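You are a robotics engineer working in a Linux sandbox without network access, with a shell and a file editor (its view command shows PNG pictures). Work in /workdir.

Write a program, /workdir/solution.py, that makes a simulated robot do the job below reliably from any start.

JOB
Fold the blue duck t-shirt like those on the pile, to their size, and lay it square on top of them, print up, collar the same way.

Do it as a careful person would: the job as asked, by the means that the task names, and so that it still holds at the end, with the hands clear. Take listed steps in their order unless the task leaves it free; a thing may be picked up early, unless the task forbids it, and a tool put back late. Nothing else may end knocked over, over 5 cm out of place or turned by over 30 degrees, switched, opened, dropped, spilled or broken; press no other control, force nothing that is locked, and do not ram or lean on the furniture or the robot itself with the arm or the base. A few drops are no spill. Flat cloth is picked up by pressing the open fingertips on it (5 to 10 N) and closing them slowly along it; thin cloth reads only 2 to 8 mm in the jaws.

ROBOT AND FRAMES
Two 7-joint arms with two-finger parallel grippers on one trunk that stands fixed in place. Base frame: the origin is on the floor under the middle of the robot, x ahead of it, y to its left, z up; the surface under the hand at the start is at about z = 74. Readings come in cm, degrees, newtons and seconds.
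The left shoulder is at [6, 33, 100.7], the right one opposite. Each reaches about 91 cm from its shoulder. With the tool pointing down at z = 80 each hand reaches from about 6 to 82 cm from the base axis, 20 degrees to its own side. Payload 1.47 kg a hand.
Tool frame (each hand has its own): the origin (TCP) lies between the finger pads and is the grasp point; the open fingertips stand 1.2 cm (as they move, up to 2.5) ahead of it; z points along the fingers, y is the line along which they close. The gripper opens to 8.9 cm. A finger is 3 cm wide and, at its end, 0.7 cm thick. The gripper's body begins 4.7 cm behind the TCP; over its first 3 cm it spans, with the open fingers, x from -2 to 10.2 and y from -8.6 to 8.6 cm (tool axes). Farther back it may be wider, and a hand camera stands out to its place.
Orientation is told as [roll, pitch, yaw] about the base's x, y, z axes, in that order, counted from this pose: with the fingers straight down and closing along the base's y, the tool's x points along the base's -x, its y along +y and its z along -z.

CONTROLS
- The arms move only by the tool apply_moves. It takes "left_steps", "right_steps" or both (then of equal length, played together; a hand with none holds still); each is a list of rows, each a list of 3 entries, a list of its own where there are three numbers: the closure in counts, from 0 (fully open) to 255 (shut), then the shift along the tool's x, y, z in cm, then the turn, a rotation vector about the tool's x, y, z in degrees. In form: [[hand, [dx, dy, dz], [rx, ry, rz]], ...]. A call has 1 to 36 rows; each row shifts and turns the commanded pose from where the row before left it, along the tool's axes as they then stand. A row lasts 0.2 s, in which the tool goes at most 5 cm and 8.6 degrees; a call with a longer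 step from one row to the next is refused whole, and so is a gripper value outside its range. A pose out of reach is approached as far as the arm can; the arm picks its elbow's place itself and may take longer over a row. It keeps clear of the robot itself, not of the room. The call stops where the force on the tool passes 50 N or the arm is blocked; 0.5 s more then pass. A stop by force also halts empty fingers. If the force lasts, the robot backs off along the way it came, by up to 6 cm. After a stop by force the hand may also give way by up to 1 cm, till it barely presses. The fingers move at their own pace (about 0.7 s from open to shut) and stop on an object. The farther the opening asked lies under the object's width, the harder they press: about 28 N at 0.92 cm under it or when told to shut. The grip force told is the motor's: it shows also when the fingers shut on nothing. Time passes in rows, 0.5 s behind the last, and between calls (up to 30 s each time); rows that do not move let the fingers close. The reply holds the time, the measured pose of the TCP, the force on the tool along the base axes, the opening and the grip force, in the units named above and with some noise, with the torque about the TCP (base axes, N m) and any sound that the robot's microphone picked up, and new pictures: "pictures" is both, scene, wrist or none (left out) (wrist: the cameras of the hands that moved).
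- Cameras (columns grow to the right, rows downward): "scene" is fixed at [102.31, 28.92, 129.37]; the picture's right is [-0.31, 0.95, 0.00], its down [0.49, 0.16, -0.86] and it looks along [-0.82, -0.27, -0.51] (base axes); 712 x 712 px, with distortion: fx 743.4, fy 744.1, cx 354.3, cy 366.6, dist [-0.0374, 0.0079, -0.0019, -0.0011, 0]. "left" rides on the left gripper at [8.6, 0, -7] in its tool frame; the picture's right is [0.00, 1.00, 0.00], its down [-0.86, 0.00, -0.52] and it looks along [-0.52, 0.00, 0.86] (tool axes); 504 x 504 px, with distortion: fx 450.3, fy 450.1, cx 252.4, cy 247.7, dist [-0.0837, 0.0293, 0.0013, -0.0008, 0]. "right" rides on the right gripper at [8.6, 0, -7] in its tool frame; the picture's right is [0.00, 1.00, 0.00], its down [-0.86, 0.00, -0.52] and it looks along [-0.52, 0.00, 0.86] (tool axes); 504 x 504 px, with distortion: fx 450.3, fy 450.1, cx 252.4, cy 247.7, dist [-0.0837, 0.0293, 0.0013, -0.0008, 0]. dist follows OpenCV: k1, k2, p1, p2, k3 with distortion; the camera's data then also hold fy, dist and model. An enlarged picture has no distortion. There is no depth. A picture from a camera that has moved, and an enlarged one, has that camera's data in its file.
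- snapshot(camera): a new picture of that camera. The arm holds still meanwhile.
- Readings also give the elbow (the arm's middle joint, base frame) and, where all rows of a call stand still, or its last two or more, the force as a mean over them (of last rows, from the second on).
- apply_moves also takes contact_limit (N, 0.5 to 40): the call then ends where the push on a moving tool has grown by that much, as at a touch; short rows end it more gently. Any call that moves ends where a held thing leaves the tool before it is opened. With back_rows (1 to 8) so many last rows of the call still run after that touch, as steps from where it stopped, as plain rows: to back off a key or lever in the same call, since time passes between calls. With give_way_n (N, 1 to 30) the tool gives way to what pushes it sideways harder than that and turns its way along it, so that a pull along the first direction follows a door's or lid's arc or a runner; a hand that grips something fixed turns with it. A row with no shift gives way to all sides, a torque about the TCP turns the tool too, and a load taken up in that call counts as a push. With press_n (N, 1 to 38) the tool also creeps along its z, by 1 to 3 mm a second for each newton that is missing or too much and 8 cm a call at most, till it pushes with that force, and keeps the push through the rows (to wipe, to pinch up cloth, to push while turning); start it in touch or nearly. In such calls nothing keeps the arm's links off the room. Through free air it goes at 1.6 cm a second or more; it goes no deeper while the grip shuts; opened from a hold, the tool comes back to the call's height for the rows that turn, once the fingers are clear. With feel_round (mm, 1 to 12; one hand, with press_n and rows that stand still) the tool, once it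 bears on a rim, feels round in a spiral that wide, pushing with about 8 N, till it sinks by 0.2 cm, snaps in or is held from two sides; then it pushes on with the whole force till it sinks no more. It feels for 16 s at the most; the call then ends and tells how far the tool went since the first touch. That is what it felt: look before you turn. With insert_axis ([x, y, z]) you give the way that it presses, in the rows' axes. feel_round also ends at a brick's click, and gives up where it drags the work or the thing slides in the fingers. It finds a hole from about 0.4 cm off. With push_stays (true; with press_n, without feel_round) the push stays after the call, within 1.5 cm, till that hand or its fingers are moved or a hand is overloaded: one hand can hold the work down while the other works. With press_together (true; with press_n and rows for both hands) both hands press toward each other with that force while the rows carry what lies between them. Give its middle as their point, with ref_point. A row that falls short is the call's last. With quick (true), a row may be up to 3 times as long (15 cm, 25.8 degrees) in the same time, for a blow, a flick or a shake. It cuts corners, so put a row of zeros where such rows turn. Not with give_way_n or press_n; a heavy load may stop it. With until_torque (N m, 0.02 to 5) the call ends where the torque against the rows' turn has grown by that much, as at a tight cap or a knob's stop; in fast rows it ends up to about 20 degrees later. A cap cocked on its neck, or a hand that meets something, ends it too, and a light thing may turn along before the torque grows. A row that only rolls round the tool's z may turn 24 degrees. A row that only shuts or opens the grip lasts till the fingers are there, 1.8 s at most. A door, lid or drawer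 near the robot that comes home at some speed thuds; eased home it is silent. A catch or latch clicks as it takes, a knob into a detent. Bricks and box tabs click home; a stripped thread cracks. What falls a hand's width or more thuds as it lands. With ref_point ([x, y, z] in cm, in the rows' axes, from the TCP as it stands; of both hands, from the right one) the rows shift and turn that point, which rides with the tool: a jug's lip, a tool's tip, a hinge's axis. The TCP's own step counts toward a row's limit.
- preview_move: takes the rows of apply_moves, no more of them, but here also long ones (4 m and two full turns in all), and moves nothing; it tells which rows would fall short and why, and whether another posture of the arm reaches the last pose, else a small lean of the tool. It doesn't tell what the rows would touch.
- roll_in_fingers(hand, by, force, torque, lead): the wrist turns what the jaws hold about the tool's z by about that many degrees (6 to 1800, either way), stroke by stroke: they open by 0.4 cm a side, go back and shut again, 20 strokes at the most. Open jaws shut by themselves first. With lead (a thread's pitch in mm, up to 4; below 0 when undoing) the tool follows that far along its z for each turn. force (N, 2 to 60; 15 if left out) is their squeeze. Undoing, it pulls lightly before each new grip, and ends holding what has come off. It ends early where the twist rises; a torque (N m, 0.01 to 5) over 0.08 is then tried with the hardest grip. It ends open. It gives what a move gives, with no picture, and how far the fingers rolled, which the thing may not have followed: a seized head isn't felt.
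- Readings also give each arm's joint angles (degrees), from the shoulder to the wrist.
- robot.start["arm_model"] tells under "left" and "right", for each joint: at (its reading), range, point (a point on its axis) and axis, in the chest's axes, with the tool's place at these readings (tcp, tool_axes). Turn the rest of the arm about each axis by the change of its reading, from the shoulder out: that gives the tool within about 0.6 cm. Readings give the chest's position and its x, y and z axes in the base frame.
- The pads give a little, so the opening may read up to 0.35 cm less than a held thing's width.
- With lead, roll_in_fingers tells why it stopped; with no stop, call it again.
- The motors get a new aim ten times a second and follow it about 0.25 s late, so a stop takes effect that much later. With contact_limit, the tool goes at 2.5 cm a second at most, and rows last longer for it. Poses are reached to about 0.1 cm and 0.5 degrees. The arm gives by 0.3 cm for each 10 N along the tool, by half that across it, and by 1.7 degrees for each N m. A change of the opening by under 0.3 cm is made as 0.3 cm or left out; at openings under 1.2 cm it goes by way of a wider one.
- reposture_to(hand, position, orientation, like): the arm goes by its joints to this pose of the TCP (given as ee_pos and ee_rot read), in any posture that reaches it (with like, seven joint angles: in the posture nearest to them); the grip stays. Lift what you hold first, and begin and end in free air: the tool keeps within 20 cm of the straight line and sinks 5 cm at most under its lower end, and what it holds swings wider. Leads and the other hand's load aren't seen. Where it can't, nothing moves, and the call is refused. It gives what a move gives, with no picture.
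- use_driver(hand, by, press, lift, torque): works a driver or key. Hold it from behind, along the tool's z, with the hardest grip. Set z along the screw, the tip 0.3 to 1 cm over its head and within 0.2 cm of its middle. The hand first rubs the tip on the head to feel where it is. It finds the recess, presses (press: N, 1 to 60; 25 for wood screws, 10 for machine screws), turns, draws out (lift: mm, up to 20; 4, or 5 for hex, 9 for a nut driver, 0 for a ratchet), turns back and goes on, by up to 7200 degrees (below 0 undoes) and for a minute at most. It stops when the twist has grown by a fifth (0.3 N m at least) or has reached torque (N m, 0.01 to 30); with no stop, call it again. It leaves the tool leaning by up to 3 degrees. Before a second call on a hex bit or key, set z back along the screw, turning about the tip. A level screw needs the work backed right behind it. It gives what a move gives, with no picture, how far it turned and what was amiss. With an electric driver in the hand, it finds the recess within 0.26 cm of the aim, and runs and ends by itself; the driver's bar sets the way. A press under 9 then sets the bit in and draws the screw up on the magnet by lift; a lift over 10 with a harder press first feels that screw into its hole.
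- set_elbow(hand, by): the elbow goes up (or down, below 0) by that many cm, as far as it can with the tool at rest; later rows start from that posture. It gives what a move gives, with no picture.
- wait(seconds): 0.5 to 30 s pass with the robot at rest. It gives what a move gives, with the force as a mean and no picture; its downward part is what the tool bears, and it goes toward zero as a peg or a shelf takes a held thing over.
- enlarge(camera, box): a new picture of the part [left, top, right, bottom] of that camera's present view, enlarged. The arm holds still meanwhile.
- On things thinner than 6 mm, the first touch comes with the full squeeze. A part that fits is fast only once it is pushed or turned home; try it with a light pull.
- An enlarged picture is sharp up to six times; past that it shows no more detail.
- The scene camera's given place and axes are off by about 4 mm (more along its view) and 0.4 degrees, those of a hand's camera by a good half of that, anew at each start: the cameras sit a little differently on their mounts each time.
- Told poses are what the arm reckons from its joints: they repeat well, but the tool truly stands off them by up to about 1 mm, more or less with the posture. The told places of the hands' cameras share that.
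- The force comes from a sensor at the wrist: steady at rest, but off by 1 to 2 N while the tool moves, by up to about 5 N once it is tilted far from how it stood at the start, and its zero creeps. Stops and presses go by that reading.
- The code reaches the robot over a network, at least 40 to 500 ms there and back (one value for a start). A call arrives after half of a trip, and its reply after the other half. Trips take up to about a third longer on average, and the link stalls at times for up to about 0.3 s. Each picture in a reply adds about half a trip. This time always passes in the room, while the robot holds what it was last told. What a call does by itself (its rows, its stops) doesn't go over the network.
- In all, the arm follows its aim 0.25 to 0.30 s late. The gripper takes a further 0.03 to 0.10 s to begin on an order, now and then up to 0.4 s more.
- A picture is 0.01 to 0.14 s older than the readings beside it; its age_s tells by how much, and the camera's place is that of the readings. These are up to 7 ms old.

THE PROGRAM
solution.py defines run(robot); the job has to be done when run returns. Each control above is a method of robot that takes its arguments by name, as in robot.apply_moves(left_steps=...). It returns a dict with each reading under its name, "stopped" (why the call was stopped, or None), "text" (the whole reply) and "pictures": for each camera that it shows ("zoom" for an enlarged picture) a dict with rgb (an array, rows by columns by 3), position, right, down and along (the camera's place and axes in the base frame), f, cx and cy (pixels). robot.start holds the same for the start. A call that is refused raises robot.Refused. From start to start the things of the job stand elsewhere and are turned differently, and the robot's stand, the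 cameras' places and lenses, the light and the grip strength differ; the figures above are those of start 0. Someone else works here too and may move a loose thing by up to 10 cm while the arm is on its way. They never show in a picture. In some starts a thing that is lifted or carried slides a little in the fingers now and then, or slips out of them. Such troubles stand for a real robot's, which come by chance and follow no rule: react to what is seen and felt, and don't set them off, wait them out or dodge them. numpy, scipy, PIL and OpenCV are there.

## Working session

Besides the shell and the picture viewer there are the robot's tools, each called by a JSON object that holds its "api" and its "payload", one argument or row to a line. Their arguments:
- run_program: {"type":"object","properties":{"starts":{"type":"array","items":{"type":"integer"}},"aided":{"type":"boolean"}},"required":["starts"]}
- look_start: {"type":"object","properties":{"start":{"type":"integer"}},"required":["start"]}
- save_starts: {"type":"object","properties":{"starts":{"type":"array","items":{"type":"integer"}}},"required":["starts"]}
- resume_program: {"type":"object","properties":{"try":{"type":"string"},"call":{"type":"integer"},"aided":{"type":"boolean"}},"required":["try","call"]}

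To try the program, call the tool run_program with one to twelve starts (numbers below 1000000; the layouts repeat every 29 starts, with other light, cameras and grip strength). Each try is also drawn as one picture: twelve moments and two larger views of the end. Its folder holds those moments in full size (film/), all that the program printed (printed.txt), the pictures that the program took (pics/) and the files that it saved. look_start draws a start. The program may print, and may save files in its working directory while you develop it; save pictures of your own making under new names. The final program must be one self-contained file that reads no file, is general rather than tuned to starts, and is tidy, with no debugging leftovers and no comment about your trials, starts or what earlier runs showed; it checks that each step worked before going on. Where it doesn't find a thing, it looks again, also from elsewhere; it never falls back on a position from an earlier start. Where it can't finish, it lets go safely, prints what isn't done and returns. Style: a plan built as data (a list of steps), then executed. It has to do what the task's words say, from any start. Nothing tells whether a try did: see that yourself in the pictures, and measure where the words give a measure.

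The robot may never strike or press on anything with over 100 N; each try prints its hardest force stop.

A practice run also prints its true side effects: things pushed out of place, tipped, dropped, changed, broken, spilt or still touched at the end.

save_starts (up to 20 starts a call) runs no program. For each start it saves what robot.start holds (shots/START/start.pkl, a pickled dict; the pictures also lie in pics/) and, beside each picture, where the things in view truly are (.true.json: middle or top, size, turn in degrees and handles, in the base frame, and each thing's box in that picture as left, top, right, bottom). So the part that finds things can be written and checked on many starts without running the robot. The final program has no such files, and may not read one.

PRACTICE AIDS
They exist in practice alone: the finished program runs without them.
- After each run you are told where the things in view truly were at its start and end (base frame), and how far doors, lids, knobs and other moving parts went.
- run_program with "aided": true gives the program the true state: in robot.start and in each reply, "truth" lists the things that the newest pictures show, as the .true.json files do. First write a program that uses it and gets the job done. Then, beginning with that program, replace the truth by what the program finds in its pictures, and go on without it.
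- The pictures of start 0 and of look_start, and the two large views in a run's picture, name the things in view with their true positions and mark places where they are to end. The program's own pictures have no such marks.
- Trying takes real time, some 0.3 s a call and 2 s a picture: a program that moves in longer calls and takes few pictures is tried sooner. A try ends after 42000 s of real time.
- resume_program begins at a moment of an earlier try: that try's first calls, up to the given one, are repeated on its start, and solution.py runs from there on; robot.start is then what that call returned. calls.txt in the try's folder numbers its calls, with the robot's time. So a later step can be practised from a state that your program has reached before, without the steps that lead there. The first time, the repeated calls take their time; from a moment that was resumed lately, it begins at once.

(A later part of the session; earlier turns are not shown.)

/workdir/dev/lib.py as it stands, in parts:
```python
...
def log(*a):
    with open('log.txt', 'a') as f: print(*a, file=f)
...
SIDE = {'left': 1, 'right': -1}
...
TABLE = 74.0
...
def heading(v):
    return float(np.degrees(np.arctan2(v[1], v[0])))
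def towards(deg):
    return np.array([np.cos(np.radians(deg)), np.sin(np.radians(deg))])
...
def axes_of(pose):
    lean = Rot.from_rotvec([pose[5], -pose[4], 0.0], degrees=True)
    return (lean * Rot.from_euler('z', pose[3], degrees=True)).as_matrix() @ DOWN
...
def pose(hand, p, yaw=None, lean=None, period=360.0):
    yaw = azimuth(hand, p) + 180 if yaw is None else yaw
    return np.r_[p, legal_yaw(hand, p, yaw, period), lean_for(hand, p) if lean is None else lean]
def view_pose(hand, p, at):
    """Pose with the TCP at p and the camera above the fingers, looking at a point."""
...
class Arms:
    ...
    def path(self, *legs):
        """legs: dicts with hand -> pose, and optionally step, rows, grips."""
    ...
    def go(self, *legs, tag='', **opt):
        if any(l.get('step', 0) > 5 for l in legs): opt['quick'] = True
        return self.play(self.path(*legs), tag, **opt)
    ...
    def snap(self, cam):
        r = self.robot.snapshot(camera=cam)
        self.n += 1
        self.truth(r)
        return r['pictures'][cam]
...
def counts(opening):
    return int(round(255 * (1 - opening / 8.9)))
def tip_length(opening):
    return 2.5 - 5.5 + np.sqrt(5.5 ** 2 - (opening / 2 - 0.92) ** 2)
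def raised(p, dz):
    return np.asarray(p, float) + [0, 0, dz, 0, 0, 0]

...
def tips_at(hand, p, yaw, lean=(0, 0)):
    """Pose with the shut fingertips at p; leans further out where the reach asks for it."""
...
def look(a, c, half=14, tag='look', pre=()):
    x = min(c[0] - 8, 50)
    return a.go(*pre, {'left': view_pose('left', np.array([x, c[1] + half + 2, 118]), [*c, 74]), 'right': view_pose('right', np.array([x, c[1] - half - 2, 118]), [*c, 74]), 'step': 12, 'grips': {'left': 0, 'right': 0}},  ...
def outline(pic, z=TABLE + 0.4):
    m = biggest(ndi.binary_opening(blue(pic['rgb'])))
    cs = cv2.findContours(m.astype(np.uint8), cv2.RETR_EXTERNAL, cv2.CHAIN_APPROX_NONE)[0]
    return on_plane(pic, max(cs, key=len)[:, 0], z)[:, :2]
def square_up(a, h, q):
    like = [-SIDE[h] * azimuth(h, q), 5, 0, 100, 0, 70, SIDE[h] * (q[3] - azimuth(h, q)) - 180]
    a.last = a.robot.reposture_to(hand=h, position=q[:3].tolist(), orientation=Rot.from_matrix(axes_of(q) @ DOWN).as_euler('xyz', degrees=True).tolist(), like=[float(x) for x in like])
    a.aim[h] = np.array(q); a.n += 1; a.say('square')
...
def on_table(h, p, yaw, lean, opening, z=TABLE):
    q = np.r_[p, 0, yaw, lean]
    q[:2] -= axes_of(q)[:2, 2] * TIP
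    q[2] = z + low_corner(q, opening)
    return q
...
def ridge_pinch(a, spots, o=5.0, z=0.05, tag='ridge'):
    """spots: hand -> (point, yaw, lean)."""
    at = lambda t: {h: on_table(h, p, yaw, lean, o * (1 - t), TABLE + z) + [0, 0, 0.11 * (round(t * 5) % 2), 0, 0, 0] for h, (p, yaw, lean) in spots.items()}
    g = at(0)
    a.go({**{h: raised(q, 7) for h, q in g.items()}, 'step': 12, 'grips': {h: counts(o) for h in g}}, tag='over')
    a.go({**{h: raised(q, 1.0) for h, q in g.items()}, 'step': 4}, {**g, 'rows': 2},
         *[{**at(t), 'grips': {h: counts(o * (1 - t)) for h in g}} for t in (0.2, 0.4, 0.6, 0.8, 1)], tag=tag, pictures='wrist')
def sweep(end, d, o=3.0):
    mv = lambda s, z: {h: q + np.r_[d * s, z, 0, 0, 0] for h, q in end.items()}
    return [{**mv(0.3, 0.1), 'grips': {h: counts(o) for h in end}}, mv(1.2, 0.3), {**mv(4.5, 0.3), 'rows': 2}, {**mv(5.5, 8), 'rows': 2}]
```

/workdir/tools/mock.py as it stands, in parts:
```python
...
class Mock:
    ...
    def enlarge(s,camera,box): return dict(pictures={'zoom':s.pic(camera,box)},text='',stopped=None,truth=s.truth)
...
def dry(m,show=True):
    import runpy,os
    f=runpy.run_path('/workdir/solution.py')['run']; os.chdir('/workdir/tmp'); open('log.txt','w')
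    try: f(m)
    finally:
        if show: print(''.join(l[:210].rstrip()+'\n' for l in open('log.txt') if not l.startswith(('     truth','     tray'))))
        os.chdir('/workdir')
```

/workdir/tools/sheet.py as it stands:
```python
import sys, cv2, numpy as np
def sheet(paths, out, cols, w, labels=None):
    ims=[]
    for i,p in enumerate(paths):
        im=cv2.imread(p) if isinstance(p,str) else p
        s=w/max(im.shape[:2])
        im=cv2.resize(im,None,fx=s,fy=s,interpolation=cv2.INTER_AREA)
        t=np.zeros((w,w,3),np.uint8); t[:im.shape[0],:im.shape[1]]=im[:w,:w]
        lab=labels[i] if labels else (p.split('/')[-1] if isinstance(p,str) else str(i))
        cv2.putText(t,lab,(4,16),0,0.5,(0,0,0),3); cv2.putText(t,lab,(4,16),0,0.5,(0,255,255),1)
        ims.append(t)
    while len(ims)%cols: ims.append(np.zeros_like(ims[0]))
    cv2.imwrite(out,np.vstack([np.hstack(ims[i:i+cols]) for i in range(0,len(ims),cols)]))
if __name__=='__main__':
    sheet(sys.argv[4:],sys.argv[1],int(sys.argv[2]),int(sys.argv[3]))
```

View /workdir/tmp/a.png

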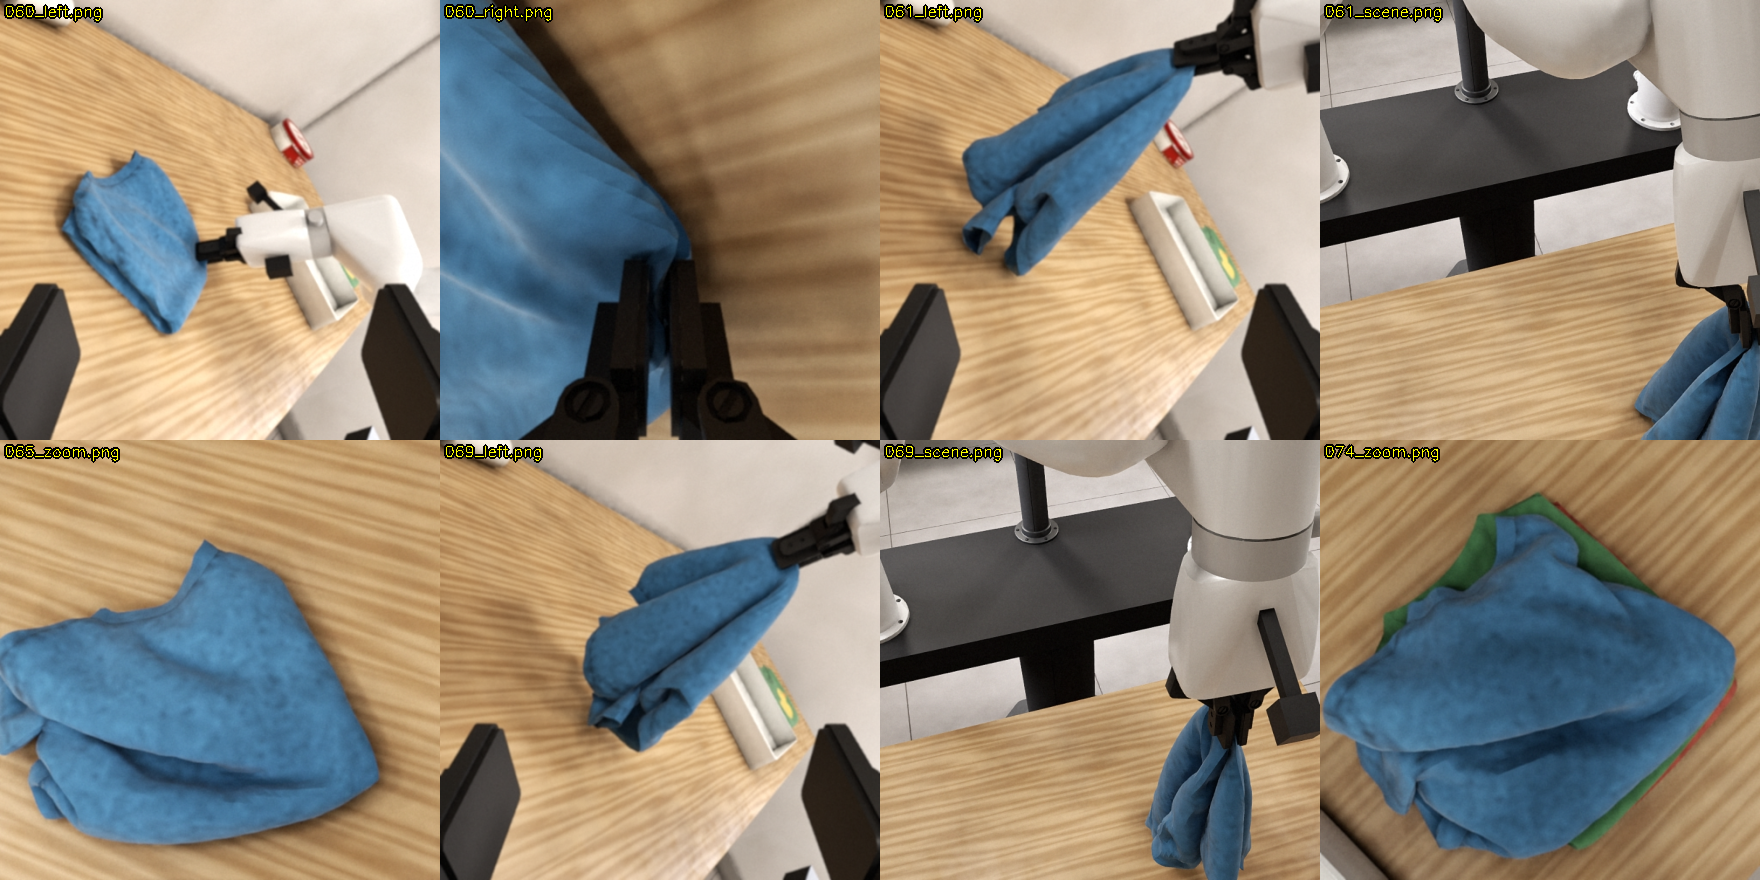

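```bash
cd /workdir; cat > dev/e8.py <<'E'
def run(robot):
    a = Arms(robot)
    O = np.zeros(2)
    P = {'left': np.array([37.6, 5.9]), 'right': np.array([74.1, 8.9])}
    psi0 = heading(P['left'] - P['right']) % 360
    span = np.linalg.norm(P['left'] - P['right']) + 0.5
    off = {'left': 0, 'right': -180}
    square_up(a, 'right', pose('right', [58, -8, 98], psi0 - 200))
    square_up(a, 'left', pose('left', [44, 20, 98], psi0))
    ridge_pinch(a, {'left': (P['left'], psi0, O), 'right': (P['right'], psi0 - 180, -towards(psi0) * 30)})
    def pair(c, psi, s, z, lean=O, more=0):
        return {h: tips_at(h, [*(c + towards(psi) * SIDE[h] * s / 2 + towards(psi - 90) * SIDE[h] * more / 2), TABLE + z], psi + off[h], lean) for h in SIDE}
    c0 = (P['left'] + P['right']) / 2
    psi = 45; d = towards(psi - 90)
    C = np.array([56.0, -3.0])
    turn = C + d * (6 - 22.8)
    legs = [{h: raised(a.aim[h], 14) for h in SIDE}, pair(c0 - [0, 4], psi0 - 25, span, 30)]
    legs += [{**pair(turn + d * 26, p, span, 35), 'step': 8} for p in (125, 95, 70, psi)]
    a.go(*legs, {'rows': 1}, tag='hang')
    end = pair(turn + d * 22.8, psi, span, 1.3, -d * 20, 1.0)
    a.go(pair(turn + d * 7, psi, span, 15), {**pair(turn, psi, span, 8), 'step': 3.5}, {'rows': 1}, pair(turn + d * 4, psi, span, 12), pair(turn + d * 9, psi, span, 13.5), pair(turn + d * 20, psi, span, 4.5, -d * 16, 1.0), {**end, 'rows': 2}, *sweep(end, d), tag='fold')
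    r = look(a, C, half=12)
    robot.enlarge(camera='left', box=[80, 60, 420, 400])
    Q = outline(r['pictures']['left'], TABLE + 1)
    V = towards(psi); U = towards(psi + 90)
    s, u = (Q - C) @ V, (Q - C) @ U
    E = np.array([(k, u[np.abs(s - k) < 1].min(), u[np.abs(s - k) < 1].max()) for k in range(-16, 18, 4)])
    log('strip', s.min(), s.max(), E.round(1).tolist())
    m = s.max() - 21.6
    k, b = np.polyfit(E[:, 0], E[:, 1:].mean(1), 1)
    c = C + V * m + U * (b + k * m); psi += np.degrees(np.arctan(k))
    h = 'right'
    side = view_pose('left', np.array([48, 34, 100.]), [60, -3, 86])
    square_up(a, 'left', pose('left', [48, 30, 108], 180, lean=np.array([10, -10.])))
    square_up(a, h, pose(h, [*c, 98], psi - 270))
    a.go({'left': side, 'step': 12}, tag='side')
    ridge_pinch(a, {h: (c, psi - 270, O)}, o=8.6, z=0.2, tag='centre')
    a.snap('left')
    def at(p, psi, s, z, th=0): return tips_at(h, [*(p + towards(psi) * s), z], psi - 270, towards(psi) * th)
    a.go({h: at(c, psi, 0, 84), 'step': 3}, {'left': side}, tag='half up', pictures='both')
    a.go({h: at(c, psi, 0, 96), 'step': 3}, {'left': side}, tag='hang', pictures='both')
    def lay(e, psi, z, pre=()):
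        end = at(e, psi, 3.6, z + 1.3, 28)
        a.go(*pre, {h: at(e, psi, 21, z + 20)}, {h: at(e, psi, 17, z + 15.5, 4), 'step': 3}, {h: at(e, psi, 7, z + 4.5, 22), 'step': 3}, {h: end, 'rows': 2}, *sweep({h: end}, -towards(psi)), tag='lay')
    e, psi = np.array([56.0, -8.0]), 20
    lay(e, psi, 74)
    r = look(a, e + towards(psi) * 10, half=12)
    robot.enlarge(camera='right', box=[130, 110, 370, 350])
    Q = outline(r['pictures']['right'], TABLE + 1.2); V = towards(psi); U = towards(psi + 90)
    s, u = (Q - e) @ V, (Q - e) @ U
    mid = (np.percentile(u, 3) + np.percentile(u, 97)) / 2; e0 = s[np.abs(u - mid) < 2].min()
    fill = cv2.contourArea(Q.astype('f')) / np.ptp(s) / np.ptp(u)
    log('packet', e0, s.max(), u.min(), u.max(), fill)
    if fill < 0.78: return
    e = e + V * e0 + U * mid
    def scoop(s, o, th=30):
        q = on_table(h, O, psi - 270, V * th, o, TABLE + 0.05); R = axes_of(q)
        q[:2] = e + V * s - R[:2, 2] * tip_length(o) + V * (o / 2) * np.cos(np.radians(th))
        return q
    square_up(a, h, raised(scoop(-1.5, 5), 20))
    side = view_pose('left', np.array([48, 34, 100.]), [62, -3, 86])
    a.go({h: raised(scoop(-1.5, 5), 8), 'step': 12, 'grips': {h: counts(5)}, 'left': side}, tag='to scoop')
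    a.go({h: raised(scoop(-1.2, 5), 1)}, {h: scoop(-0.7, 5), 'rows': 2}, *[{h: scoop(-0.7 + 4 * t, 5 * (1 - t)), 'grips': {h: counts(5 * (1 - t))}} for t in (0.25, 0.5, 0.75, 1)], {'left': side}, tag='shut', pictures='wrist')
    a.go({h: at(e, psi, 7, 80, 25), 'step': 3}, {h: at(e, psi, 16, 97, 0), 'step': 3}, {'left': side}, tag='hang', pictures='both')
    e = np.array([43.4, -83.5])
    lay(e, 0, 78.3, [{h: at(np.array([60., -35]), 10, 0, 106)}, {h: at(e, 0, 21, 104)}])
    a.go({h: view_pose(h, np.array([48, -78, 112]), [54, -83.5, 80]), 'grips': {h: 0}, 'step': 8}, tag='off', pictures='wrist')
    robot.enlarge(camera='right', box=[100, 100, 400, 400])
E
cat dev/lib.py dev/e8.py > solution.py; cat > tmp/d8.py <<'E'
import sys; sys.path.insert(0,'/workdir/tools')
import mock, numpy as np, cv2
B=mock.B; P=mock.PPC
def tex(c,psi,l,w):
    V=np.array([np.cos(np.radians(psi)),np.sin(np.radians(psi))]);U=np.array([-V[1],V[0]])
    pts=[c+V*a*l/2+U*b*w/2 for a,b in((1,1),(1,-1),(-1,-1),(-1,1))]
    t=np.zeros(((B[1]-B[0])*P,(B[3]-B[2])*P,3),np.uint8); t[:]=(200,160,100)
    cv2.fillPoly(t,[np.array([[(B[3]-y)*P,(B[1]-x)*P] for x,y in pts],np.int32)],(50,110,160)); return t
T=[tex(np.array([56,-3]),45,42,16.5),tex(np.array([66,-4.4]),20,21,16.5)]
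m=mock.Mock(1,tex=T[0],q={'left':[64,-15,7,161,97,-30,-124],'right':[20,-20,0,130,0,50,60]})
raw=m.apply_moves; n=[0]
def am(**k):
    n[0]+=1; m.tex=T[0 if n[0]<9 else 1]; return raw(**k)
m.apply_moves=am
mock.dry(m)
E
python3 tmp/d8.py | sed -E 's/F\[[^]]*\]//g' | cut -c1-170
```

```text
#1 square t=2.5 real=0  L [34.2 10.1 91.0]  o=8.9 j[  64  -15    7  161   97  -30 -124] R [58.0 -8.0 98.0]  o=8.9 j[  26   20    0   88    0   71 -139]
#2 square t=5.0 real=0  L [44.0 20.0 98.0]  o=8.9 j[ 19 -13   0 129   0  64  24] R [58.0 -8.0 98.0]  o=8.9 j[  26   20    0   88    0   71 -139]
#3 over t=6.5 real=0  L [37.6 5.9 83.3]  o=4.99 j[ 28   2  13 139  -1  39  46] R [72.9 8.8 83.6]  o=4.99 j[  37   58   -5   61  -18   37 -136]
     WARN arms close 3.6 row 2 wrist/fore
#4 ridge t=9.2 real=0  L [37.6 5.9 76.6]  o=0.4 j[ 29  13  11 140  -5  27  49] R [72.9 8.8 76.8]  o=0.4 j[  38   65   -6   60  -19   31 -134]
     WARN arms close 3.7 row 0 wrist/fore
#5 hang t=13.7 real=0  L [74.4 4.1 111.1]  o=0.4 j[  16   32   11   62   -8   54 -108] R [49.4 -22.6 111.5]  o=0.4 j[ 25  -6 -11  99  -1  87 -31]
     WARN arms close 3.5 row 2 wrist/fore
#6 fold t=19.8 real=0  L [77.1 1.5 85.7]  o=3.0 j[  29   68   -9   32    0   71 -109] R [51.2 -24.5 85.6]  o=3.0 j[ 16  16 -14 115  21  64 -53]
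     WARN left SHORT 2.1 row 25 at [77.  1. 86.]
#7 look t=22.1 real=0  L [48.0 11.0 118.0]  o=8.9 j[ 36 -30 -10 130  10  37  -8] R [48.0 -17.0 118.0]  o=8.9 j[ 18 -34  -2 131  21  43 -15]
strip -20.697273102006882 20.865189772298127 [[-16.0, -7.9, 8.3], [-12.0, -7.9, 8.3], [-8.0, -7.9, 8.3], [-4.0, -7.9, 8.3], [0.0, -7.9, 8.3], [4.0, -7.9, 8.3], [8.0, -7.9
#8 square t=24.6 real=0  L [48.0 30.0 108.0]  o=8.9 j[  2 -20  -2 121  10  69  -3] R [48.0 -17.0 118.0]  o=8.9 j[ 18 -34  -2 131  21  43 -15]
#9 square t=27.1 real=0  L [48.0 30.0 108.0]  o=8.9 j[  2 -20  -2 121  10  69  -3] R [55.4 -3.4 98.0]  o=8.9 j[31 20  0 89  0 71 76]
#10 side t=28.8 real=0  L [48.0 34.0 100.0]  o=8.9 j[ 28 -19 -60 150  82  66 -87] R [55.4 -3.4 98.0]  o=8.9 j[31 20  0 89  0 71 76]
#11 over t=30.1 real=0  L [48.0 34.0 100.0]  o=8.9 j[ 28 -19 -60 150  82  66 -87] R [55.4 -3.4 82.5]  o=8.59 j[ 31  29   0 101   0  49  76]
#12 centre t=32.8 real=1  L [48.0 34.0 100.0]  o=8.9 j[ 28 -19 -60 150  82  66 -87] R [55.4 -3.4 76.7]  o=0.4 j[ 31  35   0 102   0  42  76]
#14 half up t=34.7 real=1  L [48.0 34.0 100.0]  o=8.9 j[ 28 -19 -60 150  82  66 -87] R [55.4 -3.4 86.5]  o=0.4 j[ 31  26   0 100   0  54  76]
#15 hang t=36.6 real=1  L [48.0 34.0 100.0]  o=8.9 j[ 28 -19 -60 150  82  66 -87] R [55.4 -3.4 98.5]  o=0.4 j[31 20  0 88  0 72 76]
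#16 lay t=41.7 real=1  L [48.0 34.0 100.0]  o=8.9 j[ 28 -19 -60 150  82  66 -87] R [53.1 -9.0 85.5]  o=3.0 j[ 50  10 -23 139  -2   4 101]
#17 look t=43.6 real=1  L [50.0 9.4 118.0]  o=8.9 j[  6 -29  18 132  34  29 -26] R [50.0 -18.6 118.0]  o=8.9 j[ 60 -44 -36 136 -33  33  23]
packet -0.06971433600312076 20.668271398851363 -8.27992850996554 7.994917498017885 0.9813900609632508
#18 square t=46.1 real=1  L [50.0 9.4 118.0]  o=8.9 j[  6 -29  18 132  34  29 -26] R [55.5 -8.3 97.6]  o=8.9 j[ 26  -1   0 129  -9  23 104]
#19 to scoop t=47.6 real=1  L [48.0 34.0 100.0]  o=8.9 j[ 38 -29 -68 152  80  56 -90] R [55.5 -8.3 85.6]  o=4.99 j[ 29  13  -5 134 -22   3 116]
#20 shut t=50.3 real=1  L [48.0 34.0 100.0]  o=8.9 j[ 38 -29 -68 152  80  56 -90] R [58.0 -7.5 76.5]  o=0.4 j[ 35  31 -13 127 -26  -8 122]
#21 hang t=53.4 real=1  L [48.0 34.0 100.0]  o=8.9 j[ 38 -29 -68 152  80  56 -90] R [70.5 -3.0 99.4]  o=0.4 j[ 17  40  15  60 -11  66 100]
#22 lay t=61.5 real=1  L [48.0 34.0 100.0]  o=8.9 j[ 38 -29 -68 152  80  56 -90] R [40.4 -83.5 89.8]  o=3.0 j[-72  23  11 104  30  44   7]
#23 off t=63.2 real=1  L [48.0 34.0 100.0]  o=8.9 j[ 38 -29 -68 152  80  56 -90] R [48.0 -78.0 112.0]  o=8.9 j[-62   0  15 109   2  33  -2]
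```

```bash
cd /workdir; sed -i 's/C = np.array(\[56.0, -3.0\])/C = np.array([54.8, 3.0])/; s/e, psi = np.array(\[56.0, -8.0\]), 20/e, psi = np.array([58.0, -5.0]), 20/' dev/e8.py; cat dev/lib.py dev/e8.py > solution.py; sed -i 's/\[56,-3\]/[54.8,3]/; s/\[66,-4.4\]/[68,-1.4]/' tmp/d8.py; python3 tmp/d8.py | sed -E 's/F\[[^]]*\]//g' | grep -B1 WARN | cut -c1-170
```

```text
#3 over t=6.5 real=0  L [37.6 5.9 83.3]  o=4.99 j[ 28   2  13 139  -1  39  46] R [72.9 8.8 83.6]  o=4.99 j[  37   58   -5   61  -18   37 -136]
     WARN arms close 3.6 row 2 wrist/fore
#4 ridge t=9.2 real=0  L [37.6 5.9 76.6]  o=0.4 j[ 29  13  11 140  -5  27  49] R [72.9 8.8 76.8]  o=0.4 j[  38   65   -6   60  -19   31 -134]
     WARN arms close 3.7 row 0 wrist/fore
#5 hang t=13.7 real=0  L [73.4 10.0 111.2]  o=0.4 j[  15   30    6   62   -4   62 -115] R [48.2 -16.6 111.5]  o=0.4 j[ 31  -4  -9  98  -1  87 -23]
     WARN arms close 3.5 row 2 wrist/fore
#6 fold t=19.8 real=0  L [76.2 7.3 85.7]  o=3.0 j[  25   70  -10   26    0   82 -113] R [50.0 -18.5 85.6]  o=3.0 j[ 21  15 -10 116  22  62 -47]
     WARN left SHORT 2.6 row 25 at [76.  7. 86.]
```

{"api": "resume_program", "payload": {
  "try": "009_start1",
  "call": 22,
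  "aided": true
}}

```text
start 1: the program ran to its end; ended at 168 s after 26 calls; force stops 0; side effects: none; picture: runs/016_start1/film.png
truly, at the start (base frame, cm): blue duck t-shirt middle [56.1, -3.5, 77.5], its own corners (two of the hem, then the upper outer ends) [[60.1, -5.2, 74.6], [54.3, -5.8, 74.5], [48.8, -9.0, 74.5], [59.7, 1.4, 74.5]], the middle of its top edge [50.2, -3.7, 76.6], 20% lying open; washing tray middle [56.3, -4.6, 77.2], turned -73.0 degrees
truly, at the end (base frame, cm): blue duck t-shirt middle [55.0, -83.1, 80.0], its own corners (two of the hem, then the upper outer ends) [[61.0, -91.0, 78.5], [66.1, -82.8, 79.2], [55.4, -89.1, 79.7], [56.2, -77.5, 79.9]], the middle of its top edge [64.6, -84.0, 81.2], 22% lying open; folded green t-shirt middle [54.1, -83.5, 77.1], turned -89.0 degrees; folded red t-shirt middle [54.0, -84.3, 75.0], turned -91.0 degrees
```

```bash
cd /workdir; P=runs/016_start1/pics; ls $P | grep png | tr '\n' ' '; sed -E 's/j\[[^]]*\]//g' runs/016_start1/log.txt | grep -v tray | cut -c1-250; python3 tools/sheet.py tmp/a.png 4 440 $(ls $P/*zoom.png) $(ls $P/*left.png | tail -7) $(ls $P/*scene.png | tail -2)
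```

```text
041_left.png 041_right.png 046_left.png 046_right.png 047_zoom.png 054_right.png 055_left.png 056_left.png 056_right.png 056_scene.png 057_left.png 057_right.png 057_scene.png 059_left.png 059_right.png 061_zoom.png 064_left.png 064_right.png 066_left.png 066_right.png 066_scene.png 069_right.png 070_zoom.png #1 square t=93.8 real=644  L [34.3 10.1 91.0] F[0.2 0.2 -0.2] o=2.56  R [58.0 -8.0 98.0] F[0.0 -0.5 0.5] o=2.56 
#2 square t=97.7 real=653  L [44.0 20.0 98.0] F[0.0 0.1 0.2] o=2.56  R [58.0 -8.0 98.0] F[0.3 -0.2 0.1] o=2.56 
#3 over t=99.2 real=658  L [37.6 5.9 83.4] F[0.5 0.1 0.2] o=4.96  R [73.0 8.8 83.9] F[0.7 -0.2 1.2] o=4.96 
#4 ridge t=102.8 real=746  L [37.7 5.8 76.8] F[0.1 -0.6 4.7] o=0.4  R [73.0 8.9 77.1] F[0.4 -0.7 3.2] o=0.36 
     truth [[76.9, 11.6, 74.2], [76.0, -11.6, 74.2], [48.0, -18.1, 74.1], [45.5, 17.5, 74.5]] [36.0, 0.1, 74.2] 0.81 76.8
#5 hang t=107.6 real=879  L [73.4 10.0 111.1] F[-0.2 -0.1 -0.1] o=0.4  R [48.2 -16.7 111.4] F[0.1 0.4 0.0] o=0.36 
#6 fold t=113.4 real=1115  L [75.0 8.4 78.0] F[0.2 0.2 0.0] o=3.0  R [49.4 -17.9 77.9] F[-0.4 -0.3 0.0] o=2.96 
     left hand out of reach, approached as far as the arm can: row 24 (row 24: the arm is stretched; short by 0.6 cm and 0.0 degrees)
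#7 look t=117.1 real=1158  L [46.7 16.9 118.0] F[-0.3 0.3 -0.1] o=8.84  R [47.0 -11.1 117.9] F[0.0 -1.4 -0.1] o=8.88 
     truth [[41.6, -12.6, 74.2], [39.6, -8.5, 74.2], [66.4, 6.1, 74.1], [59.8, 15.4, 74.6]] [71.0, 16.5, 74.2] 0.48 76.5
strip -21.26462916195536 23.10747385357228 [[-16.0, -6.9, 9.9], [-12.0, -6.6, 9.8], [-8.0, -6.7, 9.4], [-4.0, -7.1, 8.7], [0.0, -7.5, 8.8], [4.0, -7.6, 8.9], [8.0, -7.9, 8.5], [12.0, -8.1, 8.1], [16.0, -8.6, 7.4]]
#8 square t=119.4 real=1165  L [48.0 30.1 108.0] F[0.1 0.0 0.0] o=8.84  R [47.0 -11.1 117.9] F[0.3 -0.6 0.3] o=8.88 
#9 square t=123.3 real=1174  L [48.0 30.0 108.0] F[0.0 0.1 0.1] o=8.84  R [55.4 4.5 98.0] F[0.3 0.0 0.4] o=8.88 
#10 side t=124.9 real=1179  L [48.0 34.1 100.0] F[0.0 0.3 -0.1] o=8.84  R [55.4 4.5 98.0] F[0.1 0.4 0.6] o=8.88 
#11 over t=126.3 real=1182  L [48.0 34.0 100.0] F[-0.3 0.2 -0.1] o=8.84  R [55.4 4.4 82.5] F[-0.1 -0.1 -0.3] o=8.6 
#12 centre t=130.8 real=1320  L [48.0 34.0 100.0] F[-0.5 0.0 -0.3] o=8.84  R [55.7 4.7 77.3] F[0.0 0.9 6.7] o=0.84 
     truth [[43.0, -12.1, 74.2], [41.7, -6.6, 74.2], [64.0, 4.2, 74.1], [56.9, 13.2, 74.7]] [67.7, 15.1, 74.2] 0.38 78.4
     truth [[43.0, -12.1, 74.2], [41.7, -6.6, 74.2], [64.0, 4.2, 74.1], [56.9, 13.2, 74.7]] [67.7, 15.1, 74.2] 0.38 78.4
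#14 half up t=133.2 real=1408  L [48.0 34.0 100.0] F[-0.4 0.2 -0.2] o=8.84  R [55.4 4.5 86.5] F[0.2 0.0 -0.5] o=0.84 
     truth [[44.9, -10.0, 74.3], [44.1, -3.5, 74.2], [59.7, 0.1, 76.8], [53.4, 10.5, 77.6]] [63.9, 12.2, 74.2] 0.3 87.4
#15 hang t=135.6 real=1485  L [48.0 34.0 100.0] F[-0.3 0.2 0.0] o=8.84  R [55.4 4.5 98.5] F[0.0 0.2 -0.2] o=0.84 
     truth [[53.7, -0.7, 74.1], [54.3, 6.7, 77.6], [59.1, -0.2, 89.4], [52.8, 9.6, 89.3]] [57.9, 6.6, 80.8] 0.11 99.3
#16 lay t=141.9 real=1657  L [48.0 34.0 100.0] F[-0.1 0.1 -0.3] o=8.84  R [55.1 -6.0 85.4] F[0.2 -0.5 0.4] o=3.0 
#17 look t=144.6 real=1665  L [50.0 12.6 117.9] F[0.2 0.3 -0.3] o=8.84  R [50.0 -15.4 117.9] F[0.5 -1.0 0.2] o=8.88 
     truth [[68.2, 1.0, 74.2], [77.2, 4.1, 75.0], [70.3, -6.7, 75.8], [66.5, 4.3, 75.5]] [76.5, 1.7, 76.6] 0.22 78.6
packet 0.33379799628687584 22.294410878529966 -8.524354846095571 7.958953291428906 0.8266640021406836
#18 square t=148.9 real=1676  L [50.0 12.6 118.0] F[0.0 0.2 0.0] o=8.84  R [57.9 -5.2 97.6] F[0.3 -0.6 -0.3] o=8.88 
#19 to scoop t=151.3 real=1682  L [48.0 34.0 100.0] F[0.0 0.2 -0.1] o=8.84  R [57.9 -5.3 85.6] F[0.1 -0.8 0.2] o=5.0 
#20 shut t=154.0 real=1735  L [48.0 34.0 100.0] F[0.0 0.1 -0.1] o=8.84  R [60.5 -4.3 77.0] F[-1.4 -2.0 8.5] o=0.76 
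     truth [[68.3, 1.1, 74.2], [77.4, 4.1, 74.9], [70.5, -6.6, 75.8], [66.9, 4.5, 75.7]] [76.7, 1.5, 76.5] 0.21 78.5
#21 hang t=157.4 real=1851  L [48.0 34.0 100.0] F[-0.1 0.4 -0.2] o=8.84  R [72.6 0.0 99.3] F[0.4 -0.3 -0.4] o=0.72 
     truth [[70.7, -0.3, 74.2], [73.3, 3.9, 77.2], [74.1, -4.9, 87.3], [72.3, 7.0, 89.5]] [78.1, 3.5, 81.3] 0.11 99.3
#22 lay t=166.1 real=2124  L [48.0 34.0 100.0] F[0.0 0.4 0.2] o=8.84  R [40.3 -83.5 89.7] F[-0.1 -0.1 0.5] o=3.0 
#23 off t=167.7 real=2130  L [48.0 34.0 100.0] F[0.3 0.2 0.1] o=8.84  R [47.9 -78.0 111.9] F[0.4 -0.7 -0.3] o=8.88 
     truth [[61.0, -91.0, 78.5], [66.1, -82.8, 79.2], [55.4, -89.1, 79.7], [56.2, -77.5, 79.9]] [64.6, -84.0, 81.2] 0.22 82.7
```

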